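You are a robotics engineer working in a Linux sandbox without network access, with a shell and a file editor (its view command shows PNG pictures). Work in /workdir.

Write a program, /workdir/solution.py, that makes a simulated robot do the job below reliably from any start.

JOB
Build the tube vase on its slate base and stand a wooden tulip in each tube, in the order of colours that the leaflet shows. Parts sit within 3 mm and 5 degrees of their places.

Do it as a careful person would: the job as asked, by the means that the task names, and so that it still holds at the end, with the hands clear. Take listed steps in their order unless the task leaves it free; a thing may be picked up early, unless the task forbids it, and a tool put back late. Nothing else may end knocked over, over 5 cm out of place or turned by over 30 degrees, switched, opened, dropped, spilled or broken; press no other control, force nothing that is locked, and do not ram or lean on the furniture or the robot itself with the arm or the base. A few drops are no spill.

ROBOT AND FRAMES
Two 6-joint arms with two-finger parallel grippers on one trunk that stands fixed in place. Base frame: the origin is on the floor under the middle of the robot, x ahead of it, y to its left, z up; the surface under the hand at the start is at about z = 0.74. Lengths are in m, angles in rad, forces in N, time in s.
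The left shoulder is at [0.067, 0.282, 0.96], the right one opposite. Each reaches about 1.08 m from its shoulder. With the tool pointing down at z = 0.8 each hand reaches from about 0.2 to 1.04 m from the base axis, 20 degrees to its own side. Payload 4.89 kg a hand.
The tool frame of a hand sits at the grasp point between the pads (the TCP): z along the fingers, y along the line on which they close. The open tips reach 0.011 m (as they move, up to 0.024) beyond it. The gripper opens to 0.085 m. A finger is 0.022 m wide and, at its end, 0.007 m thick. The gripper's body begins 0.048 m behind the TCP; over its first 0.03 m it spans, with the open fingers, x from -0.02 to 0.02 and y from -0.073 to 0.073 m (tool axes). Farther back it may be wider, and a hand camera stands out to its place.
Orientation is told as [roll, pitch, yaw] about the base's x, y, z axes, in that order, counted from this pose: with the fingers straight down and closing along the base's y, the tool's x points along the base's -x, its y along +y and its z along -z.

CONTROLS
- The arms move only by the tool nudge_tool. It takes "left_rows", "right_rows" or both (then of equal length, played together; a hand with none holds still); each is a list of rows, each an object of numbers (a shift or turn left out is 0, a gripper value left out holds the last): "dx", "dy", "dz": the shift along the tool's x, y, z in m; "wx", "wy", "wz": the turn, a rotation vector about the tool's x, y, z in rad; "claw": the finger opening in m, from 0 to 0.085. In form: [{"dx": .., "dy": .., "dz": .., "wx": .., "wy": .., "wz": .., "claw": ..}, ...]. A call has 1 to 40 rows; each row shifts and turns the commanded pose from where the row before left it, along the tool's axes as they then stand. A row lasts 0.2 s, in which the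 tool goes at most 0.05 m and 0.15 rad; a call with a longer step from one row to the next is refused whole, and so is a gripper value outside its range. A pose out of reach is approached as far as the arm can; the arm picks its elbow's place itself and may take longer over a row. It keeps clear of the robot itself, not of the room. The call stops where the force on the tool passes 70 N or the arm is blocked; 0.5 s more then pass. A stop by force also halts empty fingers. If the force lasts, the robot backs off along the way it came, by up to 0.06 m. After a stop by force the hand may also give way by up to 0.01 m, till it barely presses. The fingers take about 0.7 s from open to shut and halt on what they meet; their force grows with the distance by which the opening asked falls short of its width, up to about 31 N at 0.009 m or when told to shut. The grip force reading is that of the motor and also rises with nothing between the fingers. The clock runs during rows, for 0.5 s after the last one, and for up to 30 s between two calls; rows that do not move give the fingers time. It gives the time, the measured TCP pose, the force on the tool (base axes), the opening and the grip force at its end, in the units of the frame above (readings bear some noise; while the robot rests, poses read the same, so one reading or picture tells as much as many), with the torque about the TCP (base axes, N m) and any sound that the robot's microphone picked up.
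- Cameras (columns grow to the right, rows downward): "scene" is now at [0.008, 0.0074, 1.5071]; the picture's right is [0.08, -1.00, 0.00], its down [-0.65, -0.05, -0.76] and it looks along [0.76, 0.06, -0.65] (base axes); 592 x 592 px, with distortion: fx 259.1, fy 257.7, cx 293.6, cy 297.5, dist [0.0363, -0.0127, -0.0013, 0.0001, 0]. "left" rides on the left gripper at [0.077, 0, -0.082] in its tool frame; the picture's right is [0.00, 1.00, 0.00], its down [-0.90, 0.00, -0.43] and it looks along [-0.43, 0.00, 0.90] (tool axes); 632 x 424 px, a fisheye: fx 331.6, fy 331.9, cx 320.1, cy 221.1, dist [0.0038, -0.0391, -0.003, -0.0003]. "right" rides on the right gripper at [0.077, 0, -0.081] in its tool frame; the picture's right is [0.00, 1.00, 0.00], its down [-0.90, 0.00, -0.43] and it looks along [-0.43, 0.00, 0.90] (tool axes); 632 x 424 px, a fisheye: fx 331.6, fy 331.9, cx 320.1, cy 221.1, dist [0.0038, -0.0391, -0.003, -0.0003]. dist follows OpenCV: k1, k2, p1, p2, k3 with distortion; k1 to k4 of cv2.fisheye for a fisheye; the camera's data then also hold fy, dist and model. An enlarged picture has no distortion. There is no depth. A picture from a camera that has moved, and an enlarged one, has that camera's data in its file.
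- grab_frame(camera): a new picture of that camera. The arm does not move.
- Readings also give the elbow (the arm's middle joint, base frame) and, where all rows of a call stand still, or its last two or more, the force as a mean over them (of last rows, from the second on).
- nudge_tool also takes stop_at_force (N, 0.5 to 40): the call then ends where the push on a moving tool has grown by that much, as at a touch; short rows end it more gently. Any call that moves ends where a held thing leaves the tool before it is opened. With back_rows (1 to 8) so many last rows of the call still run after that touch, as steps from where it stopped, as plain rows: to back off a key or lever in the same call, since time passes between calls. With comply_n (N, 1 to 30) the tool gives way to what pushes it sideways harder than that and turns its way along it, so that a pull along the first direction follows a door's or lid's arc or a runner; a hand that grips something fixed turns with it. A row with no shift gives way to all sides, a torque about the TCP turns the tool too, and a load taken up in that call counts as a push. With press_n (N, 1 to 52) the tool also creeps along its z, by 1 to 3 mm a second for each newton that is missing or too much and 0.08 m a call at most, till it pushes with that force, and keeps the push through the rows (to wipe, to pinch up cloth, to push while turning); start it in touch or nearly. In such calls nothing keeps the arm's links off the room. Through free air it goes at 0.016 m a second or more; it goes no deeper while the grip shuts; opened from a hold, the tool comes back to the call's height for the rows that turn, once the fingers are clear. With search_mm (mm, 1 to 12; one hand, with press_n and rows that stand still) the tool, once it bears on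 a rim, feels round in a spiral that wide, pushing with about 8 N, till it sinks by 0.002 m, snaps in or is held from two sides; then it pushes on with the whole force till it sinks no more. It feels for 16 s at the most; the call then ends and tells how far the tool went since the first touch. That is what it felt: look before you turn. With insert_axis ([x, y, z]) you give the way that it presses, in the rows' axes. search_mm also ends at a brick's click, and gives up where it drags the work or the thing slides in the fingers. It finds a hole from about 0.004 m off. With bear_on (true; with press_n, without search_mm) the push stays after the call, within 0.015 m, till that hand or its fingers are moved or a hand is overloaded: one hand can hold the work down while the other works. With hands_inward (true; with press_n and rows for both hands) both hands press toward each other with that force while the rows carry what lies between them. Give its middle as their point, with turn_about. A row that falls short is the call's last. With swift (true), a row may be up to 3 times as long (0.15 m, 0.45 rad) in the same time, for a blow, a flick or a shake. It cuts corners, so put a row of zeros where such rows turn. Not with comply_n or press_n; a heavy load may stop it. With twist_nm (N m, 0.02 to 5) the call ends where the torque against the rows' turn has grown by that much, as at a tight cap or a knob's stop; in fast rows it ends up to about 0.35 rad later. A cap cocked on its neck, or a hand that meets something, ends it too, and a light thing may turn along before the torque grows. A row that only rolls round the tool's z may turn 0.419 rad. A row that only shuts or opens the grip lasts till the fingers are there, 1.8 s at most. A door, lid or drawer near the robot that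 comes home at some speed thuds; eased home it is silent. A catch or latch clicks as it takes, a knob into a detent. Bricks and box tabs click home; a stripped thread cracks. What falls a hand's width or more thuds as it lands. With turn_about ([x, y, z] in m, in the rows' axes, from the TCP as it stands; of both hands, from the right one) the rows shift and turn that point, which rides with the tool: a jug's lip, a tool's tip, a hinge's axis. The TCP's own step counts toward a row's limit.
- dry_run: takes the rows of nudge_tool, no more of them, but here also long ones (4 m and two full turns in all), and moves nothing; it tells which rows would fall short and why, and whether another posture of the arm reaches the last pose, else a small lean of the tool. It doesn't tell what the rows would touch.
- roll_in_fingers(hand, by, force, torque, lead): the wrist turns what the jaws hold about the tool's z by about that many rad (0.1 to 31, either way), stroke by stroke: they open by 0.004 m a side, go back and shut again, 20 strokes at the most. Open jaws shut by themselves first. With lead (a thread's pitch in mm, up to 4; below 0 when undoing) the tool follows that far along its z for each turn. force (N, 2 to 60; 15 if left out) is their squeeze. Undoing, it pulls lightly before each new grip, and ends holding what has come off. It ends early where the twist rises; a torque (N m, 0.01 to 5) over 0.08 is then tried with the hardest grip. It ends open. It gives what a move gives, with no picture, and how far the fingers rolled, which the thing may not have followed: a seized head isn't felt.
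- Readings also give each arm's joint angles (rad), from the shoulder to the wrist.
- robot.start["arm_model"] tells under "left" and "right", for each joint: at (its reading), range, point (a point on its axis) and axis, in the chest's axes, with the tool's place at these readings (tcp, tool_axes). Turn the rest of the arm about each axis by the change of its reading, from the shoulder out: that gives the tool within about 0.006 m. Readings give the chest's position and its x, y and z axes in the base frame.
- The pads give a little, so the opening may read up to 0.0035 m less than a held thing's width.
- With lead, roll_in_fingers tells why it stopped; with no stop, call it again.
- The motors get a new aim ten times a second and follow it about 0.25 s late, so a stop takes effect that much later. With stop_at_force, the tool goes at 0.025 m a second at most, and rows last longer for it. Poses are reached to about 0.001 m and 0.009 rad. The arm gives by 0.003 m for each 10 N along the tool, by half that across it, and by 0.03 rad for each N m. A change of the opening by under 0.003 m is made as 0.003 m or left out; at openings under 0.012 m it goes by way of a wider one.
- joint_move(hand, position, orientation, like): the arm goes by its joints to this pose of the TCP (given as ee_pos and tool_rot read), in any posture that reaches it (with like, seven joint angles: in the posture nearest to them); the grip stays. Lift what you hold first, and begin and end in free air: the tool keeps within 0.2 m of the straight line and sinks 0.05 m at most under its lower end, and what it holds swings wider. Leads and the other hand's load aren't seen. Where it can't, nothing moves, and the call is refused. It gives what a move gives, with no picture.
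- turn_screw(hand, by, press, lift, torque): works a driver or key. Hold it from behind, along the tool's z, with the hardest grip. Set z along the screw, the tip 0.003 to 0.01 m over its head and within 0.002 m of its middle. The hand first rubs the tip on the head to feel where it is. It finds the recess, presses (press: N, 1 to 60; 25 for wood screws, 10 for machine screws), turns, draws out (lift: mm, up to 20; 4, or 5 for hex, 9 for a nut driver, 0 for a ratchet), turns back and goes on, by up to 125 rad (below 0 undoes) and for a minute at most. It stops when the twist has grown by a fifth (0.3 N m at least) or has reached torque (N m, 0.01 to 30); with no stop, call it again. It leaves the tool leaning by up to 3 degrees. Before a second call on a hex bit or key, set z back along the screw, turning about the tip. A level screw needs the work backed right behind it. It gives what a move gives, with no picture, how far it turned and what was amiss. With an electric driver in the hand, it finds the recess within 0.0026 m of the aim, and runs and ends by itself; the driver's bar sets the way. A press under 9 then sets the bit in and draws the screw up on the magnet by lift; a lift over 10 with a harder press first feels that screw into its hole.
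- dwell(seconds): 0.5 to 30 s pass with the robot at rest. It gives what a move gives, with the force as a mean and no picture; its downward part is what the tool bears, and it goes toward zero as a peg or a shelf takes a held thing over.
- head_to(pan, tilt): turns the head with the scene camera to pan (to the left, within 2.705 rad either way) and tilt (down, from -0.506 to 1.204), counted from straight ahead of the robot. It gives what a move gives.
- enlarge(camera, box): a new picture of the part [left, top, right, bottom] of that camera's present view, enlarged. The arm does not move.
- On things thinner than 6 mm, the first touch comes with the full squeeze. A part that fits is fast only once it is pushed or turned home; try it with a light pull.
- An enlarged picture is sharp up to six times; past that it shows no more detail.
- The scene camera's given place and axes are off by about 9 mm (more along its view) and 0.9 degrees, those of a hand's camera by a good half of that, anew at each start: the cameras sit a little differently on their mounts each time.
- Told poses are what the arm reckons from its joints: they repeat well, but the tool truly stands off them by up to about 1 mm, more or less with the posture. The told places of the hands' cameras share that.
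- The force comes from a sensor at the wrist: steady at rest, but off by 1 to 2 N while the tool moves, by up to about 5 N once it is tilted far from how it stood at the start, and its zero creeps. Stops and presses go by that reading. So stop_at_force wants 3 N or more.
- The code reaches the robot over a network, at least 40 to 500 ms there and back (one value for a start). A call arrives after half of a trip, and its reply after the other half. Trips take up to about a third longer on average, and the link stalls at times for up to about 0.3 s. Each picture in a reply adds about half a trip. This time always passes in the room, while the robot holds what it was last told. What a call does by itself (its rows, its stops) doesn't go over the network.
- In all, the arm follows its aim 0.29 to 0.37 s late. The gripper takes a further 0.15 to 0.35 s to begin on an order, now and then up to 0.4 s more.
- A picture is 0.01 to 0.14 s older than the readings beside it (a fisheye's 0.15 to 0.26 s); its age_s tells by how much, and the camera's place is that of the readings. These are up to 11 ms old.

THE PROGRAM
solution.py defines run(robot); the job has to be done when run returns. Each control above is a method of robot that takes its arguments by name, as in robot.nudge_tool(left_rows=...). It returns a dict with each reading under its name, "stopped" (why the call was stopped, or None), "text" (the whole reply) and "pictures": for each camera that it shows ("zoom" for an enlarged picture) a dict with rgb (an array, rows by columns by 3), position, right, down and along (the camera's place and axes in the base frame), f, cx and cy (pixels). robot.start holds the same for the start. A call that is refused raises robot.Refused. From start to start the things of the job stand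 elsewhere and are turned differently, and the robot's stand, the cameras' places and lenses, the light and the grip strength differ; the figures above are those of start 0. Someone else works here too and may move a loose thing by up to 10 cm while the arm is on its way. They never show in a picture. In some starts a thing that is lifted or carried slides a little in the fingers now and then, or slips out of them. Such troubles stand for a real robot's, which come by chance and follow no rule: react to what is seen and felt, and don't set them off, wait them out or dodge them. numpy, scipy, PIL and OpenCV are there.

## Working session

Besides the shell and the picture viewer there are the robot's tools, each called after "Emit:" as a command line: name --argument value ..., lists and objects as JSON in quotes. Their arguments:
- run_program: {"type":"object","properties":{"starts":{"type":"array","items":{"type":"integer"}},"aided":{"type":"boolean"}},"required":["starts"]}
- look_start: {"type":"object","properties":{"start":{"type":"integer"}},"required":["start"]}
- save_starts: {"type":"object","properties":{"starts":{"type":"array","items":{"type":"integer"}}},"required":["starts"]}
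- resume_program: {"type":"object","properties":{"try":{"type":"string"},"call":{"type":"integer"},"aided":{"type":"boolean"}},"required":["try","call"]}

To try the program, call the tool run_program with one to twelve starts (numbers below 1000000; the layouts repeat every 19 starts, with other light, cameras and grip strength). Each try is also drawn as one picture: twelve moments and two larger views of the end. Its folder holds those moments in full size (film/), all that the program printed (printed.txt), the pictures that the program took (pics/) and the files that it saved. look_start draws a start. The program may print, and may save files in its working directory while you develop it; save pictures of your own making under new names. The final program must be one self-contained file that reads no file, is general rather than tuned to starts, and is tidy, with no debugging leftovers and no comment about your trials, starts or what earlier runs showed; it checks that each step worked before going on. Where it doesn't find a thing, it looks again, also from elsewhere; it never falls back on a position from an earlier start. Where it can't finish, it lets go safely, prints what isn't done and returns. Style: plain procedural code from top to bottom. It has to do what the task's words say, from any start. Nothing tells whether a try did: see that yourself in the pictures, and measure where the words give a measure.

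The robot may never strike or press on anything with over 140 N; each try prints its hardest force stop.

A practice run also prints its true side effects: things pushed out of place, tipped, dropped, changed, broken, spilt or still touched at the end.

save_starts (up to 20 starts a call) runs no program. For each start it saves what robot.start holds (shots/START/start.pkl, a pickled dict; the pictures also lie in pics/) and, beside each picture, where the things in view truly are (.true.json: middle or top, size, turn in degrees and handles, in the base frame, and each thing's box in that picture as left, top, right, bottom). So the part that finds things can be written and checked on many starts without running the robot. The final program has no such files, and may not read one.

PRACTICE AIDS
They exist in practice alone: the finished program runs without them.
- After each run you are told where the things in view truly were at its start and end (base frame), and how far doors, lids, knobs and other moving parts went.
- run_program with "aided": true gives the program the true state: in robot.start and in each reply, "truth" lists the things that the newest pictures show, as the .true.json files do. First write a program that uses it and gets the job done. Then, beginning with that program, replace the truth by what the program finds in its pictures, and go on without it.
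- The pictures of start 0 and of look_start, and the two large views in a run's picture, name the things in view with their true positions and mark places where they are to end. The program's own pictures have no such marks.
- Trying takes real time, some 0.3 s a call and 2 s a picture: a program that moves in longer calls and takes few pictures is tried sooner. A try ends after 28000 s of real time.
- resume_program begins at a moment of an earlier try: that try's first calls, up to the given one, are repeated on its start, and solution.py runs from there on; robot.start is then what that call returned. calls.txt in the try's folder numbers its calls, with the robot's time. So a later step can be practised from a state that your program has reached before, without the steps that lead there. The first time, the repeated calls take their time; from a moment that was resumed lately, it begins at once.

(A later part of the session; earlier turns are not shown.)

```bash
cd /workdir && cat src/55_finders.py src/58_stock.py src/60_plan.py
```

```text
# ---------------------------------------------------------------------------------------------
# Finding the tubes, the uprights, the tulips and the order of the colours
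# ---------------------------------------------------------------------------------------------

STANDING = np.array([0.01, 0.01, 0.0004, 0.002, 0.002, 0.1])
LYING = np.array([0.002, 0.01, 0.001, 0.0, 0.003, 0.1])


def patch(middle, depth, width, height):
    """The corners of a box that stands on `middle` and reaches this far ahead, aside and up."""
    return np.array([np.add(middle, (x, y, z)) for x in (-depth, depth) for y in (-width, width) for z in (0, height)])


def glassiness(picture, feet, known):
    """For tubes standing at these feet: how much greener they are than their ground, and how much is in view."""
    tint = np.log((picture["image"][..., 1] + 12) / (picture["image"][..., 0] + 12))
    free = np.ones_like(tint)
    for pose in known:
        outline = to_pixels(picture, apply(pose, SHAPES["tube"]["edges"][:, :3] * (1.15, 1.15, 1)))
        cv2.fillConvexPoly(free, cv2.convexHull(np.clip(outline, -9999, 9999).astype(np.int32)), 0)
    away = unit((feet - camera_pose(picture)[:3, 3]) * (1, 1, 0))[:, None]
    aside = away[..., [1, 0, 2]] * (1, -1, 0)
    axis = feet[:, None] + np.linspace(0.008, TUBE_LENGTH - 0.008, 10)[:, None] * (0, 0, 1)
    values = [sample(tint, to_pixels(picture, axis + offset * aside)) for offset in (-0.018, -0.006, 0.006, 0.018)]
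    contrast = np.minimum(values[1] - values[0], values[2] - values[3]) + 0.5 * (values[1] + values[2] - values[0] - values[3])
    pixels = to_pixels(picture, axis)
    slant = 1 - unit(axis - camera_pose(picture)[:3, 3])[..., 2] ** 2
    seen = in_view(picture, pixels, 20) * sample(free, pixels) * np.minimum(1, slant / 0.35)
    return (np.clip(contrast / 0.2, -0.5, 1) * (np.abs(contrast) < 1) * seen).mean(axis=1), seen.mean(axis=1)


def close_ups(kind, pose, cameras, margin=0.015):
    return [photograph(camera, corners_of(kind, pose, margin)) for camera in cameras]


def find_tubes(pictures, middle, radius, count, known=()):
    """Up to `count` poses of tubes that stand on the table round a place, other than the known ones."""
    offsets = np.arange(-radius, radius, 0.004)
    feet = np.array([(middle[0] + x, middle[1] + y, state["table"]) for x in offsets for y in offsets])
    found, cover, cameras = [], all_but(), sorted({picture["camera"] for picture in pictures})
    for _ in range(count + 4):
        scores, shares = np.sum([glassiness(picture, feet, [*known, *found]) for picture in pictures], axis=0)
        scores /= shares + 0.3
        guess, score = shift(*feet[scores.argmax()]), scores.max()
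        if score < 0.3 or len(found) == count:
            break
        closer = close_ups("tube", guess, cameras, 0.025)
        pose = search(closer, "tube", guess, guess, (0.016, 0.016, 0, 0, 0, 0), 0.001, cover)
        pose, share, _ = refine(closer, "tube", pose, pose, STANDING * (1, 1, 1, 1, 1, 0), cover)
        log('tube', pose[:2, 3], score, share)
        if share > 0.5 and all(apart(pose, other) > 0.024 for other in [*known, *found]):
            found.append(shift(*pose[:2, 3], state["table"]))
        feet = feet[(scores > min(0.1, np.median(scores))) & (np.linalg.norm(feet - guess[:3, 3], axis=1) > 0.02)]
    return found


def find_upright(pictures, name, guess, reach):
    """The pose of a standing upright near the guess, or None."""
    cover = all_but(name)
    pose = search(pictures, "upright", guess, guess, (reach, reach, 0, 0, 0, 0.1), 0.001, cover)
    pose, share, _ = refine(pictures, "upright", pose, pose, np.array([0.01, 0.01, 0.001, 0.01, 0.005, 0.05]), cover)
    log('upright', pose[:3, 3], twist_of(pose)[3:], share)
    return pose if share > 0.35 else None


def hue_of(colour):
    """A colour as a point in the colour wheel, with the camera's flattening of bright tones undone."""
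    hue, saturation, _ = cv2.cvtColor(np.float32([[colour / (262 - colour)]]), cv2.COLOR_RGB2HSV)[0, 0]
    return saturation * np.array([np.cos(np.radians(hue)), np.sin(np.radians(hue))])


def flower_colour(pictures, pose):
    """The colour of a tulip's head where it is darkest, because sunlight washes the colours out."""
    points = apply(pose, np.vstack([ring(0, 0, z, radius)[:, :3] for z in np.arange(0.214, 0.234, 0.002) for radius in (0.006, 0.0115)]))
    colours = np.vstack([sample(picture["image"], to_pixels(picture, points)) for picture in pictures])
    return np.median(colours[np.argsort(colours.sum(axis=1))[:len(colours) // 4]], axis=0)


def lying(foot, heading):
    """The pose of a round part that lies level, with its x upward."""
    return shift(*foot) @ turn(z=heading) @ turn(y=np.pi / 2) @ turn(z=np.pi)


def greenness(image):
    red, green, blue = np.moveaxis(image + 8, -1, 0)
    return np.clip(np.log(green / np.maximum(red, blue)) / 0.25, 0, 1)


def find_tulips(pictures, middle, radius, height):
    """The poses of the tulips that lie at this height round a place."""
    views = [top_view(picture, middle, height, radius, 0.002) for picture in pictures]
    green, points = np.mean([greenness(image) * inside for image, inside, _ in views], axis=0).astype(np.float32), views[0][2]
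    centre, tracks = (len(green) - 1) / 2, []
    for heading in np.arange(-90, 90, 1.5):
        to_image = cv2.getRotationMatrix2D((centre, centre), heading, 1)
        ridge = cv2.blur(cv2.warpAffine(green, to_image, green.shape, flags=cv2.INTER_LINEAR | cv2.WARP_INVERSE_MAP), (3, 80))
        ridge -= np.maximum(np.roll(ridge, 6, axis=1), np.roll(ridge, -6, axis=1))
        tracks.append(cv2.warpAffine(ridge, to_image, green.shape))
    headings, scores = np.radians(np.argmax(tracks, axis=0) * 1.5 - 90), np.max(tracks, axis=0)
    found = []
    while scores.max() > 0.4:
        at = np.unravel_index(scores.argmax(), scores.shape)
        way = np.array([np.cos(headings[at]), np.sin(headings[at]), 0])
        scores[(np.abs((points - points[at]) @ np.cross((0, 0, 1), way)) < 0.02) & (np.abs((points - points[at]) @ way) < 0.2)] = 0
        track = points[at] + np.arange(-0.2, 0.2, 0.001)[:, None] * way
        profile = sum(greenness(sample(picture["image"], to_pixels(picture, track))) for picture in pictures)
        pivot = shift(*track[np.convolve(profile, np.ones(200), "same").argmax()]) @ turn(z=headings[at])
        fits = [refine(pictures, "tulip", pivot @ lying((-0.1 * np.cos(flip), 0, 0), flip), pivot, LYING, reaches=(0.002, 0.0013, 0.001))
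                for flip in (0, np.pi)]
        matches = [sum(likeness(picture, "tulip", fit[0], fit[0][None], 0.001)[0] for picture in pictures) for fit in fits]
        pose, share, _ = fits[np.argmax(matches)]
        log('tulip', apply(pose, (0, 0, 0.1245)), pose[:3, 2], [fit[1] for fit in fits], matches)
        if share > 0.35:
            found.append(pose)
    return found


def find_leaflet(picture, middle):
    guess = shift(*middle)
    pose = search([picture], "leaflet", guess, guess, (0.1, 0.14, 0, 0, 0, 0.14), 0.003)
    slack = np.array([0.02, 0.02, 0.002, 0.005, 0.02, 0.1])
    pose, share, _ = refine([picture], "leaflet", pose, pose, slack, reaches=(0.006, 0.003, 0.002, 0.001))
    log('leaflet', pose[:3, 3], twist_of(pose)[3:], share)
    return pose if share > 0.25 else None


def read_strip(camera, leaflet):
    """The colours of the five flowers in the leaflet's view from above, from left to right. None if unclear."""
    picture = photograph(camera, apply(leaflet, around(on_leaflet(*STRIP), 0.075)))
    pose, share, _ = refine([picture], "leaflet", leaflet, leaflet, np.array([0.005, 0.005, 0.005, 0.003, 0.003, 0.003]))
    colours = []
    for place in range(-2, 3):
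        spot = [on_leaflet(STRIP[0] + place * DOT_PITCH + a, STRIP[1] + b) for a, b in ring(0, 0, 0, 0.002, 12)[:, :2]]
        colours.append(np.median(sample(picture["image"], to_pixels(picture, apply(pose, spot))), axis=0))
    log('strip', share, np.round(colours))
    return colours if share > 0.6 else None
# ---------------------------------------------------------------------------------------------
# Taking stock
# ---------------------------------------------------------------------------------------------

UPRIGHTS = ("first upright", "second upright")
TUBES = tuple(f"tube {number}" for number in range(1, 6))
TULIPS = tuple(f"tulip {number}" for number in range(1, 6))


def calibrate_cameras():
    slate, block = pose_of("slate")[:3, 3], pose_of("block")[:3, 3]
    pictures = [photograph("scene", patch(slate - (0.1, 0, 0), 0.2, 0.2, 0.03)),
                photograph("scene", patch((slate + block) / 2, 0.2, 0.33, 0.03))]
    for hand in HANDS:
        pictures += calibration_views(hand)
        park(hand)
        pictures.append(photograph(hand, np.vstack([corners_of(name, pose_of(name), 0.02) for name in FLAT])))
    for rough in (True, False, False):
        sightings = [sighting for picture in pictures for sighting in sightings_in(picture, rough)]
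        agreed = calibrate(sightings)
    log('calibration', len(agreed), agreed.sum(), state["table"], [twist_of(state["correction"][h]) for h in HANDS])
    for hand in HANDS:
        if sum(good and sighting[0]["camera"] == hand for good, sighting in zip(agreed, sightings)) < 6:
            raise Trouble(f"the {hand} camera's pictures do not agree with each other")


def survey_uprights():
    for name, (x, y) in zip(UPRIGHTS, BLOCK_SLOTS):
        guess = pose_of("block") @ shift(x, y, BLOCK_HEIGHT)
        note(name, "upright", find_upright(close_ups("upright", guess, ("scene", "right")), name, guess, 0.006))


def survey_tubes():
    middle = pose_of("block")[:3, 3] + (0.02, 0.1, 0)
    pictures = [photograph(camera, patch(middle, 0.28, 0.3, TUBE_LENGTH)) for camera in ("scene", *HANDS)]
    for name, pose in itertools.zip_longest(TUBES, find_tubes(pictures, middle, 0.38, 5)):
        note(name, "tube", pose)


def survey_tulips():
    """Finds the tulips, and numbers them by the tubes that the leaflet shows them in."""
    slate = pose_of("slate")[:3, 3]
    middle = slate + (-0.08, 0.32, 0.029)
    pictures = [photograph(camera, patch(middle, 0.21, 0.21, 0.02)) for camera in ("scene", "left")]
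    poses = find_tulips(pictures, middle, 0.27, middle[2])
    leaflet = find_leaflet(photograph("scene", patch(slate + (0.19, 0.2, 0), 0.1, 0.3, 0.28)), slate + (0.13, 0.2, 0))
    note("leaflet", "leaflet", leaflet)
    wanted = read_strip("scene", leaflet)
    colours = [flower_colour(pictures, pose) for pose in poses]
    unlike = np.array([[np.sum((hue_of(dot) - hue_of(colour)) ** 2) for colour in colours] for dot in wanted])
    log('colours', np.round(colours), linear_sum_assignment(unlike)[1], [pose[1, 3] for pose in poses])
    for name, index in zip(TULIPS, linear_sum_assignment(unlike)[1]):
        note(name, "tulip", poses[index])
    middle = np.mean([apply(pose, (0, 0, 0.124)) for pose in poses], axis=0)
    note("rest", "rest", shift(*middle[:2], state["table"]) @ turn(z=np.median([np.arctan2(pose[1, 2], pose[0, 2]) for pose in poses])))
    state["left bound"] = max(state["left bound"], middle[1] + 0.26)


def set_backdrop():
    """Keeps the arms out of the space behind the farthest part, where other things stand and overhang."""
    far = max([pose_of(name)[0, 3] for name in TUBES if pose_of(name) is not None] + [pose_of("slate")[0, 3] + 0.12])
    state["backdrop"] = [(shift(far + room + 0.2, -0.3, state["table"] + height), np.array([0.2, 0.8, half]), 0)
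                         for room, height, half in ((0.04, 0.12, 0.12), (0.01, 0.285, 0.045))]


def survey():
    for hand in HANDS:
        park(hand)
    turn_head(0.0, 0.65)
    find_flat_parts()
    calibrate_cameras()
    survey_uprights()
    survey_tubes()
    survey_tulips()
    set_backdrop()
    state["surveyed"] = True

# ---------------------------------------------------------------------------------------------
# Choosing the hand and the grip
# ---------------------------------------------------------------------------------------------

CLEAR = 0.03        # the fingers come down on a part, and leave it, straight over this height
CARRY = 0.045       # how far over its place a part is lifted, and how far over its opening it arrives
HOVER = 0.008       # how far over its opening a part is lined up

# For each kind of part: the room beside it for the open fingers, the push that seats it, in how
# many turns about its z it is the same, and the heights over its seat at which it enters an opening.
ROOM = {"upright": 0.009, "wide rail": 0.007, "narrow rail": 0.007, "tube": 0.008, "tulip": 0.009}
PUSH = {"upright": 14, "wide rail": 14, "narrow rail": 14, "tube": 8, "tulip": 4}
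TURNS = {"upright": 2, "wide rail": 2, "narrow rail": 2, "tube": 24, "tulip": 24}
ENTRIES = {"upright": (TENON,), "wide rail": (UPRIGHT_TOP - LOWER_STEP, UPPER_STEP - LOWER_STEP),
           "narrow rail": (UPRIGHT_TOP - UPPER_STEP,), "tulip": (TUBE_LENGTH - TUBE_FLOOR,),
           "tube": tuple(step + SOCKET_DEPTH for step in (UPPER_STEP + RAIL_HEIGHT, LOWER_STEP + RAIL_HEIGHT, 0.0))}


def kind_of(name):
    return state["things"][name]["kind"]


def width_of(kind, held_at):
    """How wide a part is between the fingers."""
    if kind == "upright":
        return 0.012 if abs(held_at[1, 1]) > 0.7 else 0.038
    if kind == "tulip":
        return 2 * (STEM_RADIUS if held_at[2, 3] < 0.19 else HEAD_RADIUS)
    return {"wide rail": 0.056, "narrow rail": 0.042, "tube": 2 * TUBE_RADIUS}[kind]


def opening_for(kind, held_at):
    return width_of(kind, held_at) + 2 * ROOM[kind]


def grip(kind, lean, low, depth, along=0.0, spin=0.0):
    """The tool's pose in a part's frame: the pads reach down to `low`, and `depth` past the part's middle."""
    tips = turn(z=spin) @ shift(along, 0, low + depth * np.cos(lean) + 0.011 * abs(np.sin(lean))) @ turn(y=-lean) @ DOWN
    return tips @ shift(z=depth - finger_reach(width_of(kind, tips)))


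def grips_of(kind, fallen):
    """The grips that suit a kind of part, each with a price. One that has fallen over is taken by the finger tips."""
    if kind == "upright" and fallen:
        return [(grip(kind, lean, 0.06, (0.004 - 0.011 * np.cos(lean)) / np.sin(lean), spin=np.pi / 2), 0.5 * abs(lean - 1.0))
                for lean in (0.7, 0.85, 1.0, 1.15, 1.3, 1.45)]
    if kind == "upright":
        return [(grip(kind, lean, low, 0.014), 0.3 * abs(lean - 0.5) + price)
                for lean in (-0.3, 0.0, 0.25, 0.5, 0.7, 0.9, 1.1) for low, price in ((0.064, 0.0), (0.078, 0.15))]
    if kind == "tube":
        return [(grip(kind, lean, TUBE_LENGTH - 0.021, (0.0095 - 0.011 * np.cos(lean)) / np.sin(lean) if fallen else 0.009), 0.5 * abs(lean - 0.7))
                for lean in ((0.9, 1.05, 1.2, 1.35) if fallen else (0.0, 0.3, 0.5, 0.7, 0.9, 1.1))]
    if kind == "tulip":
        return [(grip(kind, lean, LEAF_FOOT - 0.025, 0.005 if fallen else 0.009), 0.5 * abs(lean - 1.3)) for lean in (1.05, 1.2, 1.35, 1.5)]
    return [(grip(kind, lean, 0.002, 0.005, along, np.pi / 2), abs(lean - 0.1) + 12 * abs(along))
            for lean in (-0.4, -0.2, 0.0, 0.2, 0.4, 0.6) for along in (0.0, -0.024, 0.024, -0.05, 0.05)]


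def has_fallen(name):
    pose = pose_of(name)
    if kind_of(name) == "tulip":
        return apply(pose, (0, 0, 0.13))[2] < state["table"] + 0.02
    return pose[2, 2] < 0.7


def raised(pose, height):
    return shift(z=height) @ pose


def last_height(kind, held_at):
    """How far over its seat a part is let go, because lower down the fingers would meet the rim of its opening."""
    if kind not in ("tube", "tulip"):
        return 0.0
    tips = apply(held_at, [(x, 0, finger_reach(width_of(kind, held_at))) for x in (-0.011, 0.011)])
    return max(0.0, ENTRIES[kind][0] + 0.0025 - tips[:, 2].min())


def way_out(hand, tool, opening, boxes, rise):
    """The cost and the end of the best way for empty fingers from a grip: up by `rise`, then up or back."""
    balls, best = gripper_balls(opening), (np.inf, None)
    if crowding(hand, [tool], balls, boxes) < np.inf:
        for share in (0.0, 0.5, 1.0) if rise else (1.0,):
            end = shift(*0.08 * unit(np.array([0, 0, 1 - share]) - share * tool[:3, 2])) @ raised(tool, rise)
            cost = crowding(hand, way_through([tool, raised(tool, rise), end], 0.025), balls, boxes) + 0.1 * abs(share - 0.5)
            best = min(best, (cost, end), key=lambda way: way[0])
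    return best


def awkwardness(hand, tool):
    """A small price for a wrist that is turned away from the way the arm comes."""
    outward = tool[:2, 3] - state["shoulder"][hand][:2]
    return 0.08 * (lean_and_spin(tool)[1] - np.arctan2(outward[1], outward[0])) ** 2


def best_pick(hand, name, held_at, boxes):
    """The cost, the grip in the part's frame and the stand-off pose for taking a part by one of its like grips."""
    kind, options = kind_of(name), [(np.inf, None, None)]
    for step in range(TURNS[kind]):
        turned = turn(z=2 * np.pi * step / TURNS[kind]) @ held_at
        tool = pose_of(name) @ turned
        if tool[2, 2] < -0.3:
            cost, stand_off = way_out(hand, tool, opening_for(kind, held_at), boxes, CLEAR)
            options.append((cost + awkwardness(hand, tool) + 5 * tool[2, 1] ** 2, turned, stand_off))
    return min(options, key=lambda option: option[0])


def best_place(hand, kind, held_at, seat, boxes):
    """The cost, the turn of the part about its z and the way out, for setting it on its seat by this grip."""
    options = [(np.inf, None, None)]
    for step in range(TURNS[kind]):
        spin = turn(z=2 * np.pi * step / TURNS[kind])
        tool = seat @ spin @ held_at
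        last = raised(tool, last_height(kind, held_at))
        way = way_through([last, raised(tool, ENTRIES[kind][0] + CARRY)], 0.025)
        cost = crowding(hand, way, gripper_balls(width_of(kind, held_at)), boxes)
        if cost < np.inf:
            leaving, stand_off = way_out(hand, last, opening_for(kind, held_at), boxes, 0.0 if kind == "tulip" else CLEAR)
            options.append((cost + leaving / 2 + awkwardness(hand, tool), spin, stand_off))
    return min(options, key=lambda option: option[0])


def best_plan(names, seat):
    """The part of these, the hand, the grip and the stand-off pose that bring it to its seat with the most room."""
    best, least, kind = None, np.inf, kind_of(names[0])
    for fallen in {has_fallen(name) for name in names}:
        for hand, (held_at, price) in itertools.product(HANDS, grips_of(kind, fallen)):
            if price < least:
                price += best_place(hand, kind, held_at, seat, obstacles(names if len(names) == 1 else ()))[0]
            for name in names:
                if price < least and has_fallen(name) == fallen:
                    cost, turned, stand_off = best_pick(hand, name, held_at, obstacles([name]))
                    if price + cost < least:
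                        best, least = (name, hand, turned, stand_off), price + cost
    log('plan', least, best and best[:2], best and lean_and_spin(pose_of(best[0]) @ best[2]))
    return best
```

```bash
cd /workdir && cat src/70_handle.py src/80_run.py; cat dev/log.py dev/rec.py dev/build.sh dev/resume.sh dev/load.py dev/ed.py
```

```text
# ---------------------------------------------------------------------------------------------
# Taking a part and fitting it
# ---------------------------------------------------------------------------------------------

def seat_of(place):
    return pose_of("slate") @ place


def set_slate(pose):
    """Notes where the slate is, and with it all that has been built on it."""
    note("slate", "slate", pose)
    for name, place in state["places"].items():
        note(name, kind_of(name), pose @ place)
    built = [(kind_of(name), place) for name, place in state["places"].items() if kind_of(name) not in ("tube", "tulip")]
    built.append(("slate", np.eye(4)))
    SHAPES["vase"] = {
        "edges": np.vstack([np.c_[apply(place, SHAPES[kind]["edges"][:, :3]), SHAPES[kind]["edges"][:, 3:] @ place[:3, :3].T]
                            for kind, place in built]),
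        "boxes": np.vstack([SHAPES[kind]["boxes"] + np.r_[place[:3, 3], 0, 0, 0, 0] for kind, place in built])}


def level_frame(pose, height):
    """A level frame at this height along a part's z, with its x along the part if that lies."""
    lies = abs(pose[2, 2]) < 0.5
    return shift(*apply(pose, (0, 0, height))) @ turn(z=np.arctan2(pose[1, 2], pose[0, 2]) if lies else yaw_of(pose))


def spot(hand, name, reach):
    """Looks at a part from where the hand is. True if it is within `reach` of where it was thought to be."""
    kind, guess, cover = kind_of(name), pose_of(name), all_but(name)
    pictures = close_ups(kind, guess, [hand], reach + 0.005)
    pivot = level_frame(guess, 0.1 if kind == "tulip" else 0.0)
    turning = 0.0 if kind == "tube" else 1.0
    pose = search(pictures, kind, guess, pivot, (reach, reach, 0, 0, 0, turning * 4 * reach), 0.001, cover)
    pose, share, _ = refine(pictures, kind, pose, pivot, np.array([0.005, 0.005, 0.0001, 0.0002, 0.0002, 0.05 * turning]), cover)
    log('spot', name, twist_of(inverse(pivot) @ pose @ inverse(guess) @ pivot) * 1000, share, truth_error(kind, pose))
    if share > 0.45:
        note(name, kind, pose)
    return share > 0.45


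def check_grip(hand, name, width):
    if not width - 0.0045 < finger_gap(hand) < width + 0.0035:
        raise Trouble(f"the fingers are {1000 * finger_gap(hand):.0f} mm apart, and the {name} is {1000 * width:.0f} mm across")


def pick(name, hand, held_at, stand_off):
    kind = kind_of(name)
    park(OTHER[hand])
    travel(hand, stand_off, opening_for(kind, held_at))
    for reach in (0.012, 0.004):
        if not spot(hand, name, reach):
            raise Trouble(f"the {name} is no longer where it was")
        tool = pose_of(name) @ held_at
        settle(hand, raised(tool, CLEAR))
    if not feel(hand, [raised(tool, height) for height in (0.025, 0.02, 0.015, 0.011, 0.008, 0.005, 0.003, 0.0015, 0.0)], 6):
        log('stopped', (tool_pose(hand) - tool)[:3, 3])
        if apart(tool_pose(hand), tool) > 0.003:
            raise Trouble(f"the fingers met something on their way down to the {name}")
    set_fingers(hand, 0.0)
    log('gap', finger_gap(hand), state["readings"][hand + "_grip_force"], state["readings"][hand + "_wrist_force"])
    check_grip(hand, name, width_of(kind, held_at))
    slip = twist_of(inverse(tool_pose(hand)) @ tool)
    state["held"][hand] = (name, step_of(slip * (1, 0, 1, 0, 1, 0)) @ inverse(held_at))
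    state["last seen"][name] = pose_of(name)
    note(name, kind, None)
    move(hand, [raised(state["aim"][hand], CARRY)], pace=0.4)
    check_grip(hand, name, width_of(kind, held_at))


def held_pose(hand):
    return tool_pose(hand) @ state["held"][hand][1]


def cover_of_vase(hand):
    kind = kind_of(state["held"][hand][0])
    return all_but("slate", *state["places"]) + ([] if kind == "tube" else placed_boxes(kind, held_pose(hand)))


def watch(hand, later):
    """Brings the free hand's camera to see the held part from the side, where its sliding shows best."""
    free, kind, part = OTHER[hand], kind_of(state["held"][hand][0]), held_pose(hand)
    points = apply(part, part_balls(kind)[:, :3])
    points = np.vstack([points, np.tile(raised(part, -0.04)[:3, 3], (len(points) // 2, 1))])
    target, cover, options = points.mean(axis=0), covering_boxes(free, [hand]) + all_but("slate", *state["places"]), []
    for heading, lean, spin in itertools.product(np.arange(-2.1, 2.2, 0.3), (0.15, 0.4, 0.7, 1.0), (0.0, 1.0)):
        for distance, aside in itertools.product((0.26, 0.33, 0.43), (0.0, -0.35, 0.35)):
            pose = looking(free, target, distance, leaning(heading, lean, spin * heading), aside)
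            eye = (pose @ state["mount"][free])[:3, 3]
            slant = 1 - abs(unit(target - eye) @ tool_pose(hand)[:3, 1])
            options.append((3 * slant + 2 * distance + 0.2 * abs(aside) + 0.5 * apart(pose, tool_pose(free)), eye, pose))
    boxes, balls, best, least = obstacles(arm=hand, later=later), gripper_balls(0.085), None, np.inf
    for cost, eye, pose in sorted(options, key=lambda option: option[0]):
        if cost < least:
            cost += crowding(free, [pose], balls, boxes, room=0.04)
        if cost < least:
            cost += 4 * hidden(eye, points, cover).mean()
        if cost < least and route(free, pose, 0.085) is not None:
            best, least = pose, cost
    log('watch', least, best is not None and best[:3, 3], best is not None and lean_and_spin(best))
    if best is not None and apart(best, state["aim"][free]) > 0.03:
        travel(free, best, 0.085)


def measure_vase(hand, seat, camera):
    """Looks where the vase stands, just before this hand adds to it."""
    guess, kind, cover = pose_of("slate"), kind_of(state["held"][hand][0]), cover_of_vase(hand)
    pictures = close_ups("vase", guess, [camera])
    if kind in ("upright", "tube"):
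        pictures.append(photograph(camera, patch(seat[:3, 3], 0.055, 0.06, ENTRIES[kind][0])))
    pivot = shift(*seat[:2, 3], guess[2, 3]) @ turn(z=yaw_of(guess))
    pose = search(pictures, "vase", guess, pivot, (0.006, 0.006, 0, 0, 0, 0.02), 0.001, cover)
    pose, share, _ = refine(pictures, "vase", pose, pivot, np.array([0.005, 0.005, 0.0001, 0.0002, 0.0002, 0.02]), cover)
    log('vase', twist_of(inverse(pivot) @ pose @ inverse(guess) @ pivot) * 1000, share, truth_error("slate", pose))
    if share < 0.35:
        raise Trouble("the vase is no longer where it was")
    set_slate(pose)


def side_view(hand, seat):
    """The free hand's picture of the held part and its seat, set straight by the vase that it shows."""
    kind, slate = kind_of(state["held"][hand][0]), pose_of("slate")
    picture = photograph(OTHER[hand], np.vstack([corners_of(kind, held_pose(hand), 0.025), patch(seat[:3, 3], 0.05, 0.06, -0.02)]))
    pose, share, _ = refine([picture], "vase", slate, seat, np.array([0.001, 0.001, 0.001, 0.0002, 0.0002, 0.001]), cover_of_vase(hand))
    log('  side', (pose @ inverse(slate) @ seat - seat)[:3, 3] * 1000, share)
    if share > 0.35:
        picture["told"] = slate @ inverse(pose) @ picture["told"]
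    return picture


def measure_hold(hand, seat):
    """Looks at how the part now lies in the fingers, in which it may have slid and turned."""
    name, hold = state["held"][hand]
    kind, tool, cover = kind_of(name), tool_pose(hand), all_but(name)
    guess, width = tool @ hold, width_of(kind, inverse(hold))
    check_grip(hand, name, width)
    pictures = close_ups(kind, guess, [hand], 0.025) + [side_view(hand, seat)]
    pivot = shift(*apply(tool, (0, 0, finger_reach(width) - 0.01))) @ turn(z=yaw_of(tool @ turn(z=np.pi / 2)) - np.pi / 2)
    fits = []
    for ranges, favour in (((0.002, 0, 0.002, 0, 0.02, 0), 1.15), ((0.01, 0, 0.006 if "rail" in kind else 0.028, 0, 0.3, 0), 1.0)):
        pose = search(pictures, kind, guess, pivot, ranges, 0.001, cover)
        pose, share, _ = refine(pictures, kind, pose, pivot, np.array([0.002, 0.001, 0.002, 0.003, 0.02, 0.003]), cover)
        fits.append((favour * sum(likeness(picture, kind, pose, pose[None], 0.0007, cover)[0] for picture in pictures), share, pose))
    _, share, pose = max(fits, key=lambda fit: fit[0])
    log('hold', name, twist_of(inverse(pivot) @ pose @ inverse(guess) @ pivot) * 1000, share, [fit[0] for fit in fits], truth_error(kind, guess), truth_error(kind, pose))
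    if share > 0.3:
        state["held"][hand] = (name, inverse(tool) @ pose)


def misfit(hand, seat):
    """How far the held part is beside its seat, how far it has yet to go down, and by what angle it leans."""
    kind, pose = kind_of(state["held"][hand][0]), inverse(seat) @ held_pose(hand)
    return np.hypot(*pose[:2, 3]), pose[2, 3] - last_height(kind, inverse(state["held"][hand][1])), np.arccos(min(1.0, pose[2, 2]))


def lower(hand, seat):
    """Lowers the held part till it bears on something, slowly where it enters an opening."""
    kind, start = kind_of(state["held"][hand][0]), state["aim"][hand]
    top = height = (start @ state["held"][hand][1])[2, 3] - seat[2, 3]
    last, poses = last_height(kind, inverse(state["held"][hand][1])), []
    while height > (last if last > 0.002 else -0.004):
        near = min(abs(height - 0.001 - entry) for entry in (*ENTRIES[kind], last))
        height -= np.clip(near - 0.003, 0.001, 0.005)
        poses.append(raised(start, height - top))
    feel(hand, poses, PUSH[kind])
    log('lowered', (tool_pose(hand)[:2, 3] - start[:2, 3]) * 1000, np.array(misfit(hand, seat)) * 1000, state["readings"][hand + "_wrist_force"], bool(state["readings"]["stopped"]))


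def feel_round(hand, kind):
    """Feels for the opening in a small spiral while the part bears on its rim."""
    before = tool_pose(hand)
    play(hand, [], rest=5, press_n=PUSH[kind], search_mm=3.0, insert_axis=[float(v) for v in -before[2, :3]])
    state["aim"][hand] = tool_pose(hand)
    log('searched', (tool_pose(hand) - before)[:3, 3] * 1000, state["readings"][hand + "_wrist_force"])


def over_seat(hand, place, spin, height):
    """The tool's pose that puts the held part at this height over its opening."""
    name, hold = state["held"][hand]
    return raised(seat_of(place) @ spin @ inverse(hold), ENTRIES[kind_of(name)][0] + height)


def line_up(hand, place):
    """Brings the held part just over its opening. Gives the way out for the hand, from where it lets go."""
    name = state["held"][hand][0]
    kind = kind_of(name)
    for _ in range(3):
        hold = state["held"][hand][1]
        cost, spin, stand_off = best_place(hand, kind, inverse(hold), seat_of(place), obstacles())
        if spin is None:
            raise Trouble(f"the {name} cannot be brought to its place as it is held")
        last = raised(seat_of(place) @ spin @ inverse(hold), last_height(kind, inverse(hold)))
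        log('place', cost, lean_and_spin(last))
        if "rail" in kind:
            travel(hand, shift(*-0.09 * pose_of("slate")[:3, 0]) @ over_seat(hand, place, spin, CARRY))
            measure_vase(hand, seat_of(place), hand)
        travel(hand, over_seat(hand, place, spin, CARRY))
        watch(hand, [last, stand_off])
        measure_hold(hand, seat_of(place))
        if np.linalg.norm(twist_of(inverse(hold) @ state["held"][hand][1])[3:]) < 0.08:
            break
        park(OTHER[hand])
    move(hand, [over_seat(hand, place, spin, HOVER)], pace=0.4)
    if "rail" not in kind:
        measure_vase(hand, seat_of(place), OTHER[hand] if kind == "tulip" else hand)
    measure_hold(hand, seat_of(place))
    settle(hand, over_seat(hand, place, spin, HOVER / 2))
    return inverse(last) @ stand_off


def insert(hand, seat):
    """Lowers the part that is lined up. Gives True once the cameras show it on its seat."""
    kind = kind_of(state["held"][hand][0])
    for attempt in range(3):
        lower(hand, seat)
        measure_hold(hand, seat)
        beside, left, lean = misfit(hand, seat)
        log('misfit', beside * 1000, left * 1000, lean)
        if beside > (0.006 if kind == "tulip" else 0.003) or lean > 0.045:
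            return False
        if left < (0.005 if kind == "tulip" else 0.002):
            return True
        if attempt < 2 and kind != "tulip":
            feel_round(hand, kind)
    return False


def let_go(hand):
    name, hold = state["held"][hand]
    set_fingers(hand, opening_for(kind_of(name), inverse(hold)))
    state["held"][hand] = None


def fit(hand, place):
    name = state["held"][hand][0]
    kind = kind_of(name)
    for _ in range(3):
        way_back = line_up(hand, place)
        if insert(hand, seat_of(place)):
            break
        depth = seat_of(place)[2, 3] + ENTRIES[kind][0] - held_pose(hand)[2, 3]
        move(hand, [raised(state["aim"][hand], depth + CARRY)], pace=0.3)
    else:
        raise Trouble(f"the {name} does not go down to its seat")
    let_go(hand)
    state["places"][name] = place
    set_slate(pose_of("slate"))
    tool = state["aim"][hand]
    move(hand, [raised(tool, 0.0 if kind == "tulip" else CLEAR), tool @ way_back], pace=0.5)
    photograph(OTHER[hand], corners_of(kind, seat_of(place), 0.03))  # dev
    log('placed', name, truth_error(kind, seat_of(place)))


def steps():
    """The leaflet's steps: the parts that may go to each place, and that place in the slate's frame."""
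    top = SLATE_HEIGHT
    return ([(UPRIGHTS, shift(0, y, top)) for y in (SLOT, -SLOT)]
            + [(("wide rail",), shift(z=top + LOWER_STEP)), (("narrow rail",), shift(z=top + UPPER_STEP))]
            + [(TUBES, shift(0, y, top - SOCKET_DEPTH)) for y in HOLES]
            + [((name,), shift(0, y, top - SOCKET_DEPTH + TUBE_FLOOR)) for name, y in zip(TULIPS[::-1], HOLES[::-1])])


def dev_recover(name):
    for hand in HANDS:
        if state["held"][hand] or apart(tool_pose(hand), pose_of("slate")) < 0.9:
            state["held"][hand] = None
            set_fingers(hand, min(0.085, finger_gap(hand) + 0.02))
            move(hand, [raised(state["aim"][hand], 0.06)], pace=0.5)
    for hand in HANDS:
        park(hand)
    before = pose_of(name) if pose_of(name) is not None else state["last seen"][name]
    kind = kind_of(name)
    for camera in ("scene", *HANDS):
        photograph(camera, patch((0.75, 0, 0.74), 0.3, 0.5, 0.15))
        photograph(camera, patch(before[:3, 3], 0.2, 0.2, 0.15))
    log('TRUTH', [(t['centre'], t['yaw'], t['tilt']) for t in state['truth'] if t['name'] == _TN[kind][0]], 'was', apply(before, (0, 0, _TN[kind][1])))
    known = [apply(pose_of(n), (0, 0, _TN[kind][1])) for n in state["things"] if n != name and kind_of(n) == kind and pose_of(n) is not None]
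    t = [t for t in state['truth'] if t['name'] == _TN[kind][0] and all(np.linalg.norm(k - t['centre']) > 0.012 for k in known)][0]
    if kind == "tulip" or t['tilt'] > 3:
        log('SKIPPED', name)
        note(name, kind, None)
        return False
    note(name, kind, shift(*t['centre']) @ turn(z=np.radians(t['yaw'] + 90)) @ shift(z=-_TN[kind][1] - 0.001))
    return True


def run(robot):
    if not resumed(robot):  # dev
        begin(robot)
        survey()
    set_slate(pose_of("slate"))
    for names, place in steps():
        if any(np.allclose(place, other) for other in state["places"].values()):
            continue
        snapshot()  # dev
        for attempt in range(3):
            loose = [name for name in names if name not in state["places"] and pose_of(name) is not None]
            if not loose:
                break
            name, hand, held_at, stand_off = best_plan(loose, seat_of(place))
            try:
                pick(name, hand, held_at, stand_off)
                fit(hand, place)
                break
            except Trouble as trouble:
                log('TROUBLE', str(trouble), truth_error(kind_of(name), tool_pose(hand)))
                print(trouble)
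                if not dev_recover(name) and kind_of(name) not in ("tube", "tulip"):
                    return
    for hand in HANDS:
        park(hand)
    photograph("scene", corners_of("vase", pose_of("slate"), 0.15))  # dev




def _fmt(v):
    if isinstance(v, str): return v
    if isinstance(v, (bool, np.bool_)) or v is None: return str(v)
    try:
        a = np.asarray(v, float)
    except Exception:
        return '(' + ' '.join(_fmt(x) for x in v) + ')' if isinstance(v, (tuple, list)) else str(v)
    if a.ndim == 0: return '%.4g' % a
    return '[' + ' '.join(_fmt(x) for x in np.round(a, 4)) + ']'
def log(*items):
    LOG.append('#%s ' % state.get('call', 0) + ' '.join(_fmt(v) for v in items))
    if ECHO: print(LOG[-1])
LOG = []; ECHO = False

_TN = {'slate': ('slate base', 0.012), 'upright': ('oak upright', 0.0505), 'wide rail': ('wide rail', 0.006), 'narrow rail': ('narrow rail', 0.006), 'tube': ('glass tube', 0.069), 'tulip': ('wooden tulip', 0.1245)}
def truth_error(kind, pose):
    n, h = _TN[kind]; c = apply(pose, (0, 0, h))
    ts = [t for t in state.get('truth') or [] if t['name'] == n]
    if not ts: return 'T?'
    t = min(ts, key=lambda t: np.linalg.norm(c - t['centre']))
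    e = (c - t['centre']) * 1000
    return 'E(%.1f %.1f %.1f tilt %s)' % (*e, t['tilt'])

SNAP = None
def snapshot():
    import pickle
    keep = {k: v for k, v in state.items() if k not in ('robot', 'truth', 'readings')}
    keep['lens'] = {c: {**p, 'rgb': p['rgb'].shape} for c, p in state['lens'].items()}
    if not ECHO: pickle.dump(keep, open('snap_%d.pkl' % state.get('call', 0), 'wb'))
    log('snapshot')
def resumed(robot):
    if SNAP is None: return False
    import pickle, base64
    state.clear(); state.update(pickle.loads(base64.b64decode(SNAP)))
    state['lens'] = {c: {**p, 'rgb': np.zeros(p['rgb'], np.uint8)} for c, p in state['lens'].items()}
    state['robot'] = robot; state['readings'] = robot.dwell(seconds=0.5)
    return True


# ---- development recorder ----
import pickle, time, traceback
_inner_run = run
class _Recorder:
    def __init__(self, robot):
        self._r = robot; self.start = robot.start; self.Refused = robot.Refused
        self.log = [('start', None, self._slim(robot.start))]
    def _slim(self, r):
        r = dict(r)
        r['pictures'] = {k: {a: (cv2.imencode('.png', b, [16, 1])[1] if a == 'rgb' else b) for a, b in v.items()} for k, v in r.get('pictures', {}).items()}
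        return r
    def __getattr__(self, name):
        def call(**kw):
            r = getattr(self._r, name)(**kw)
            self.log.append((name, kw, self._slim(r)))
            n = len(self.log) - 1
            if r.get('truth'): state['truth'] = r['truth']
            extra = [l for l in r['text'].split('\n') if name in ('nudge_tool', 'dwell') and not l.startswith(('time_s', 'left_', 'right_', 'chest', 'head pan', 'stops so', 'left joints', 'right joints'))]
            extra = [l.replace('the force on the tool changed by as much as was asked; the commanded pose now lies on the row\'s line, as far along as the tool got', 'force') for l in extra]
            if extra: LOG.append('   #%d t=%.0f ' % (n, r.get('time_s', 0)) + ' | '.join(extra)[:400])
            state['call'] = n
            return r
        return call
def run(robot):
    rec = _Recorder(robot)
    try:
        _inner_run(rec)
    except Exception:
        LOG.append(traceback.format_exc()); print('CRASH', traceback.format_exc().strip().split('\n')[-1])
    open('log.txt', 'w').write('\n'.join(LOG) + '\n')
    pickle.dump({k: state.get(k) for k in ('correction', 'things', 'table', 'mount', 'places', 'held', 'backdrop', 'left bound', 'surveyed')}, open('state.pkl', 'wb'))
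    pickle.dump(rec.log, open('rec.pkl', 'wb'))
cd /workdir; cat src/*.py dev/log.py dev/rec.py > solution.py; python -c "import ast;ast.parse(open('/workdir/solution.py').read())"
# usage: resume.sh RUN CALL [extra.py]
cd /workdir; sh dev/build.sh; [ -n "$3" ] && cat $3 >> solution.py
python - "$1" "$2" <<'P'
import sys,base64
open('/workdir/solution.py','a').write('\nSNAP = %r\n'%base64.b64encode(open(f'/workdir/runs/{sys.argv[1]}/snap_{sys.argv[2]}.pkl','rb').read()).decode())
P
import glob,os,sys,pickle,json,cv2,numpy as np
def source(): return ''.join(open(f).read() for f in sorted(glob.glob('/workdir/src/*.py'))+['/workdir/dev/log.py'])
def module():
    import types
    open('/tmp/sol_src.py','w').write(source())
    m=types.ModuleType('sol'); exec(compile(source(),'/tmp/sol_src.py','exec'),m.__dict__); m.ECHO=True; return m
def prep(m,pic,cam,cover=None):
    pic.update(camera=cam,told=m.told_pose(pic),cover=cover or [])
    pic['image']=cv2.GaussianBlur(pic['rgb'].astype(np.float32),(0,0),0.7); return pic
def draw(m,pic,items,scale=1,cover=()):
    im=cv2.resize(pic['rgb'][:,:,::-1].copy(),None,fx=scale,fy=scale,interpolation=cv2.INTER_CUBIC)
    for kind,pose in items:
        P,_=m.visible_edges(pic,kind,pose,cover)
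        for u,v in (m.to_pixels(pic,P)+0.5)*scale-0.5: cv2.circle(im,(int(u*16),int(v*16)),10,(255,0,255),-1,cv2.LINE_AA,4)
    return im
def fat(r):
    r=dict(r); r['pictures']={k:{a:(cv2.imdecode(b,1) if a=='rgb' else b) for a,b in v.items()} for k,v in r.get('pictures',{}).items()}; return r
class End(BaseException): pass
class Replay:
    class Refused(Exception): pass
    def __init__(s,run,stop=None):
        s.log=pickle.load(open(f'/workdir/runs/{run}/rec.pkl','rb')); s.start=fat(s.log[0][2]); s.i=0; s.stop=stop
    def __getattr__(s,name):
        def call(**kw):
            s.i+=1
            if s.i>=len(s.log) or s.log[s.i][0]!=name or (s.stop and s.i>=s.stop): raise End(f'call {s.i}: {name}')
            return fat(s.log[s.i][2])
        return call
def pictures(m,run,limit=9999,only=None):
    """all enlarged pictures of a run, prepared as photograph() does, with the call number"""
    rp=Replay(run); m.begin(rp); out=[]
    for i,(name,kw,r) in enumerate(rp.log):
        if 'left_ee_pos' in r: m.state['readings']=r
        if i>limit: break
        if name=="enlarge" and (only is None or i in only):
            p=prep(m,fat(r)['pictures']['zoom'],kw['camera'],m.covering_boxes(kw['camera'])); p['call']=i; p['truth']=r.get('truth')
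            if kw['camera']!='scene': p['tool']=p['told']@m.inverse(m.state['mount'][kw['camera']]); p['gap']=m.finger_gap(kw['camera'])
            out.append(p)
    return out
import re
def sub(f,a,b):
    f='/workdir/src/'+f; s=open(f).read(); assert s.count(a)==1,(f,s.count(a),a); open(f,'w').write(s.replace(a,b))
def func(f,name,new):
    """replace the top-level function `name`"""
    f='/workdir/src/'+f; s=open(f).read()
    m=re.search(r'^def %s\(.*?(?=^\S|\Z)'%name,s,re.S|re.M); assert m,name
    m=re.search(r'^def %s\(.*?\n(?=\n\n\S|\n*\Z)'%name,s,re.S|re.M)
    open(f,'w').write(s[:m.start()]+(new.strip('\n')+'\n' if new.strip() else '')+(s[m.end():] if new.strip() else s[m.end():].lstrip('\n')))
```

View /workdir/start0/pics/000_scene.png

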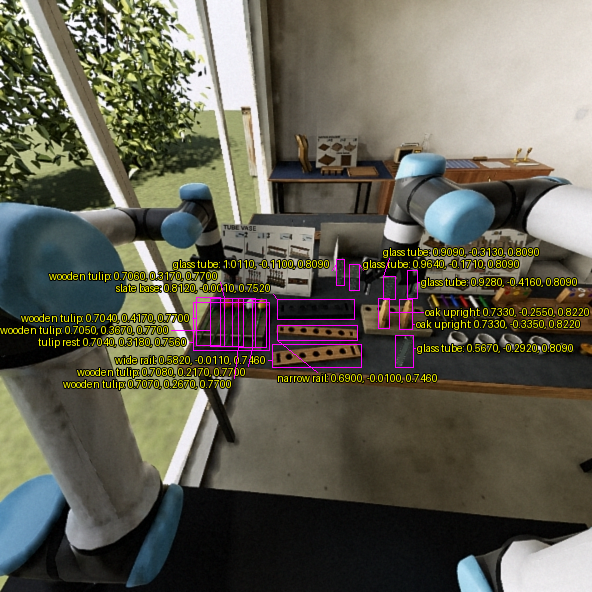

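```bash
cd /workdir && ls /tmp/fall_*.pkl; ls runs; cat dev/mk1.py dev/x4.py dev/truthstate.py dev/t11.py dev/show3.py; ls shots | head -40
```

```text
/tmp/fall_61.pkl
/tmp/fall_62.pkl
/tmp/fall_64.pkl
/tmp/fall_65.pkl
/tmp/fall_67.pkl
/tmp/fall_68.pkl
/tmp/fall_69.pkl
/tmp/fall_70.pkl
/tmp/fall_71.pkl
/tmp/fall_73.pkl
/tmp/fall_74.pkl
/tmp/fall_75.pkl
002_start0
003_start0
004_start0
004_start7
005_start0
006_start21
006_start24
006_start28
006_start30
006_start32
006_start36
007_start21
007_start30
007_start32
008_start0
008_start21
009_start0
009_start21
010_start0
010_start21
011_start38
011_start39
011_start41
011_start44
012_start0
012_start39
012_start40
012_start41
012_start47
012_start53
013_start40
014_start40
015_start40
016_start40
017_start61
017_start62
017_start64
017_start65
017_start67
017_start68
017_start69
017_start70
017_start71
017_start73
017_start74
017_start75
from load import *
import re
for run in sorted(os.path.basename(r) for r in glob.glob('/workdir/runs/017_*')):
    L=open(f'/workdir/runs/{run}/log.txt').read().split('\n')
    marks=[(int(l.split()[0][1:]),l.split(None,2)[2]) for l in L if ' MARK ' in l]
    want=set()
    for c,t in marks: want|={c+1,c+2,c+3} if t=='tubes' else {c,c-1,c-2}
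    m=module(); P={p['call']:p for p in pictures(m,run,only=want)}
    for p in P.values(): del p['image']
    snap=pickle.load(open(glob.glob(f'/workdir/runs/{run}/snap_*.pkl')[0],'rb'))
    D={'snap':snap,'cases':[]}
    for c,t in marks:
        if t=='before': D['before']=[P[c-2],P[c-1],P[c]]
        elif t=='tubes': D['tubes']=[P[c+1],P[c+2],P[c+3]]
        else: D['cases'].append((t[7:t.index(' [')],[P[c-2],P[c-1],P[c]]))
    pickle.dump(D,open(f'/tmp/fall_{run[9:]}.pkl','wb'))

def overview():
    return [photograph(camera, patch((0.78, 0.0, state["table"]), 0.3, 0.55, 0.14)) for camera in ("scene", *HANDS)]

def _inner_run(robot):
    begin(robot)
    for hand in HANDS:
        park(hand)
    turn_head(0.0, 0.65)
    find_flat_parts()
    calibrate_cameras()
    overview()
    log('MARK before')
    survey_uprights()
    log('MARK tubes')
    survey_tubes()
    survey_tulips()
    set_backdrop()
    state["surveyed"] = True
    set_slate(pose_of("slate"))
    snapshot()
    rng = np.random.default_rng(int(abs(robot.start["right_ee_pos"][0]) * 1e5))
    for index in (4, 0, 11):
        names, place = steps()[index]
        names = [name for name in names if pose_of(name) is not None]
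        name, hand, held_at, stand_off = best_plan(names[:2] if index == 4 else names, seat_of(place))
        was = pose_of(name)
        pick(name, hand, held_at, stand_off)
        angle = rng.uniform(0, 6.28)
        aim = state["aim"][hand]
        lean = 0.1 if index == 11 else 0.25
        goal = shift(*aim[:3, 3] + (rng.uniform(-0.01, 0.01), rng.uniform(-0.03, 0.03) * (index == 11), -0.012)) @ turn(lean * np.cos(angle), lean * np.sin(angle), 0.2 * (index == 11) * np.sin(angle)) @ shift(*-aim[:3, 3]) @ aim
        move(hand, [goal], pace=0.5)
        set_fingers(hand, 0.06)
        state["held"][hand] = None
        move(hand, [raised(goal, 0.1)])
        park(hand)
        for camera in ("scene", *HANDS):
            photograph(camera, patch((*apply(was, (0, 0, 0.12 * (index == 11)))[:2], state["table"]), 0.2, 0.2, 0.14))
        log('MARK fallen', name, was[:3, 3])
        t = [t for t in state['truth'] if t['name'] == _TN[kind_of(name)][0]]
        log('T', [(u['centre'], u['yaw'], u['tilt']) for u in t])
from load import *
def setup(m,k):
    class R: pass
    r=R(); r.start=pickle.load(open(f'/workdir/shots/{k}/start.pkl','rb')); m.begin(r)
    T=[]
    for c in ('scene','left','right'):
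        for t in json.load(open(f'/workdir/shots/{k}/pics/000_{c}.true.json'))['things']:
            if not any(t['name']==u['name'] and t['centre']==u['centre'] for u in T): T.append(t)
    get=lambda n:[t for t in T if t['name']==n]
    P=lambda t,h:m.shift(*t['centre'])@m.turn(z=np.radians((t['yaw']+180)%180-90))@m.shift(z=-h)
    for n,k2,h in (('slate base','slate',.012),('wide rail','wide rail',.006),('narrow rail','narrow rail',.006)): m.note(k2,k2,P(get(n)[0],h))
    ups=sorted(get('oak upright'),key=lambda t:-t['centre'][1])
    for n,t in zip(m.UPRIGHTS,ups): m.note(n,'upright',P(t,.0505))
    b=m.pose_of(m.UPRIGHTS[0])@m.shift(0.032,-0.06,-0.032); m.note('block','block',b)
    for n,t in zip(m.TUBES,get('glass tube')): m.note(n,'tube',m.shift(*t['centre'])@m.shift(z=-.069))
    for n,t in zip(m.TULIPS,get('wooden tulip')):
        h=np.radians((t['yaw']+180)%180-90); m.note(n,'tulip',m.shift(*t['centre'])@m.lying((-0.1245*np.cos(h),-0.1245*np.sin(h),-0.0005),h))
    rest=(get('tulip rest') or [{'centre':list(np.median([t['centre'] for t in get('wooden tulip')] or [[0.7,0.32,0]],axis=0)[:2])+[0.756],'yaw':-90}])[0]; m.note('rest','rest',P(rest,.016)); m.state['left bound']=max(m.state['left bound'],rest['centre'][1]+0.26)
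    m.note('leaflet','leaflet',m.shift(*m.pose_of('slate')[:3,3]+(0.13,0.2,0)))
    m.set_backdrop(); m.state['surveyed']=True; m.set_slate(m.pose_of('slate'))
    return len(get('glass tube')),len(get('wooden tulip')),len(ups)
from truthstate import *
import time,multiprocessing as mp
def go(k):
    m=module(); m.ECHO=False
    try: out=[str(k),str(setup(m,k))]; t0=time.time()
    except Exception as e: return f'{k} {e!r}'
    for names,place in m.steps():
        ns=[n for n in names if n not in m.state['places'] and n in m.state['things']]
        if not ns: continue
        p=m.best_plan(ns,m.seat_of(place))
        if p is None: out.append('NONE:'+ns[0]); n=ns[0]
        else: n=p[0]; out.append(p[1][0]+'%.1f'%float(m.LOG[-1].split()[2]))
        m.state['places'][n]=place; m.set_slate(m.pose_of('slate'))
    return ' '.join(out)+' %.0fs'%(time.time()-t0)
if __name__=='__main__':
    for l in mp.Pool(2).map(go,eval(sys.argv[1])): print(l)
# show3.py RUN "[calls]" cols size : pictures straight from the recording (works for resumed runs too)
from load import *
from sheet import sheet
log=pickle.load(open(f'/workdir/runs/{sys.argv[1]}/rec.pkl','rb')); ims=[]
for c in eval(sys.argv[2]):
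    r=fat(log[c][2])['pictures']
    if 'zoom' not in r: continue
    im=r['zoom']['rgb'][:,:,::-1].copy(); cv2.putText(im,'%d %s'%(c,log[c][1]['camera'][0]),(5,25),0,0.8,(0,255,255),2); ims.append(im)
sheet(ims,'../v/a.png',int(sys.argv[3]),int(sys.argv[4]))
0
1
10
11
12
13
14
15
16
17
18
2
3
4
5
6
7
8
9
```

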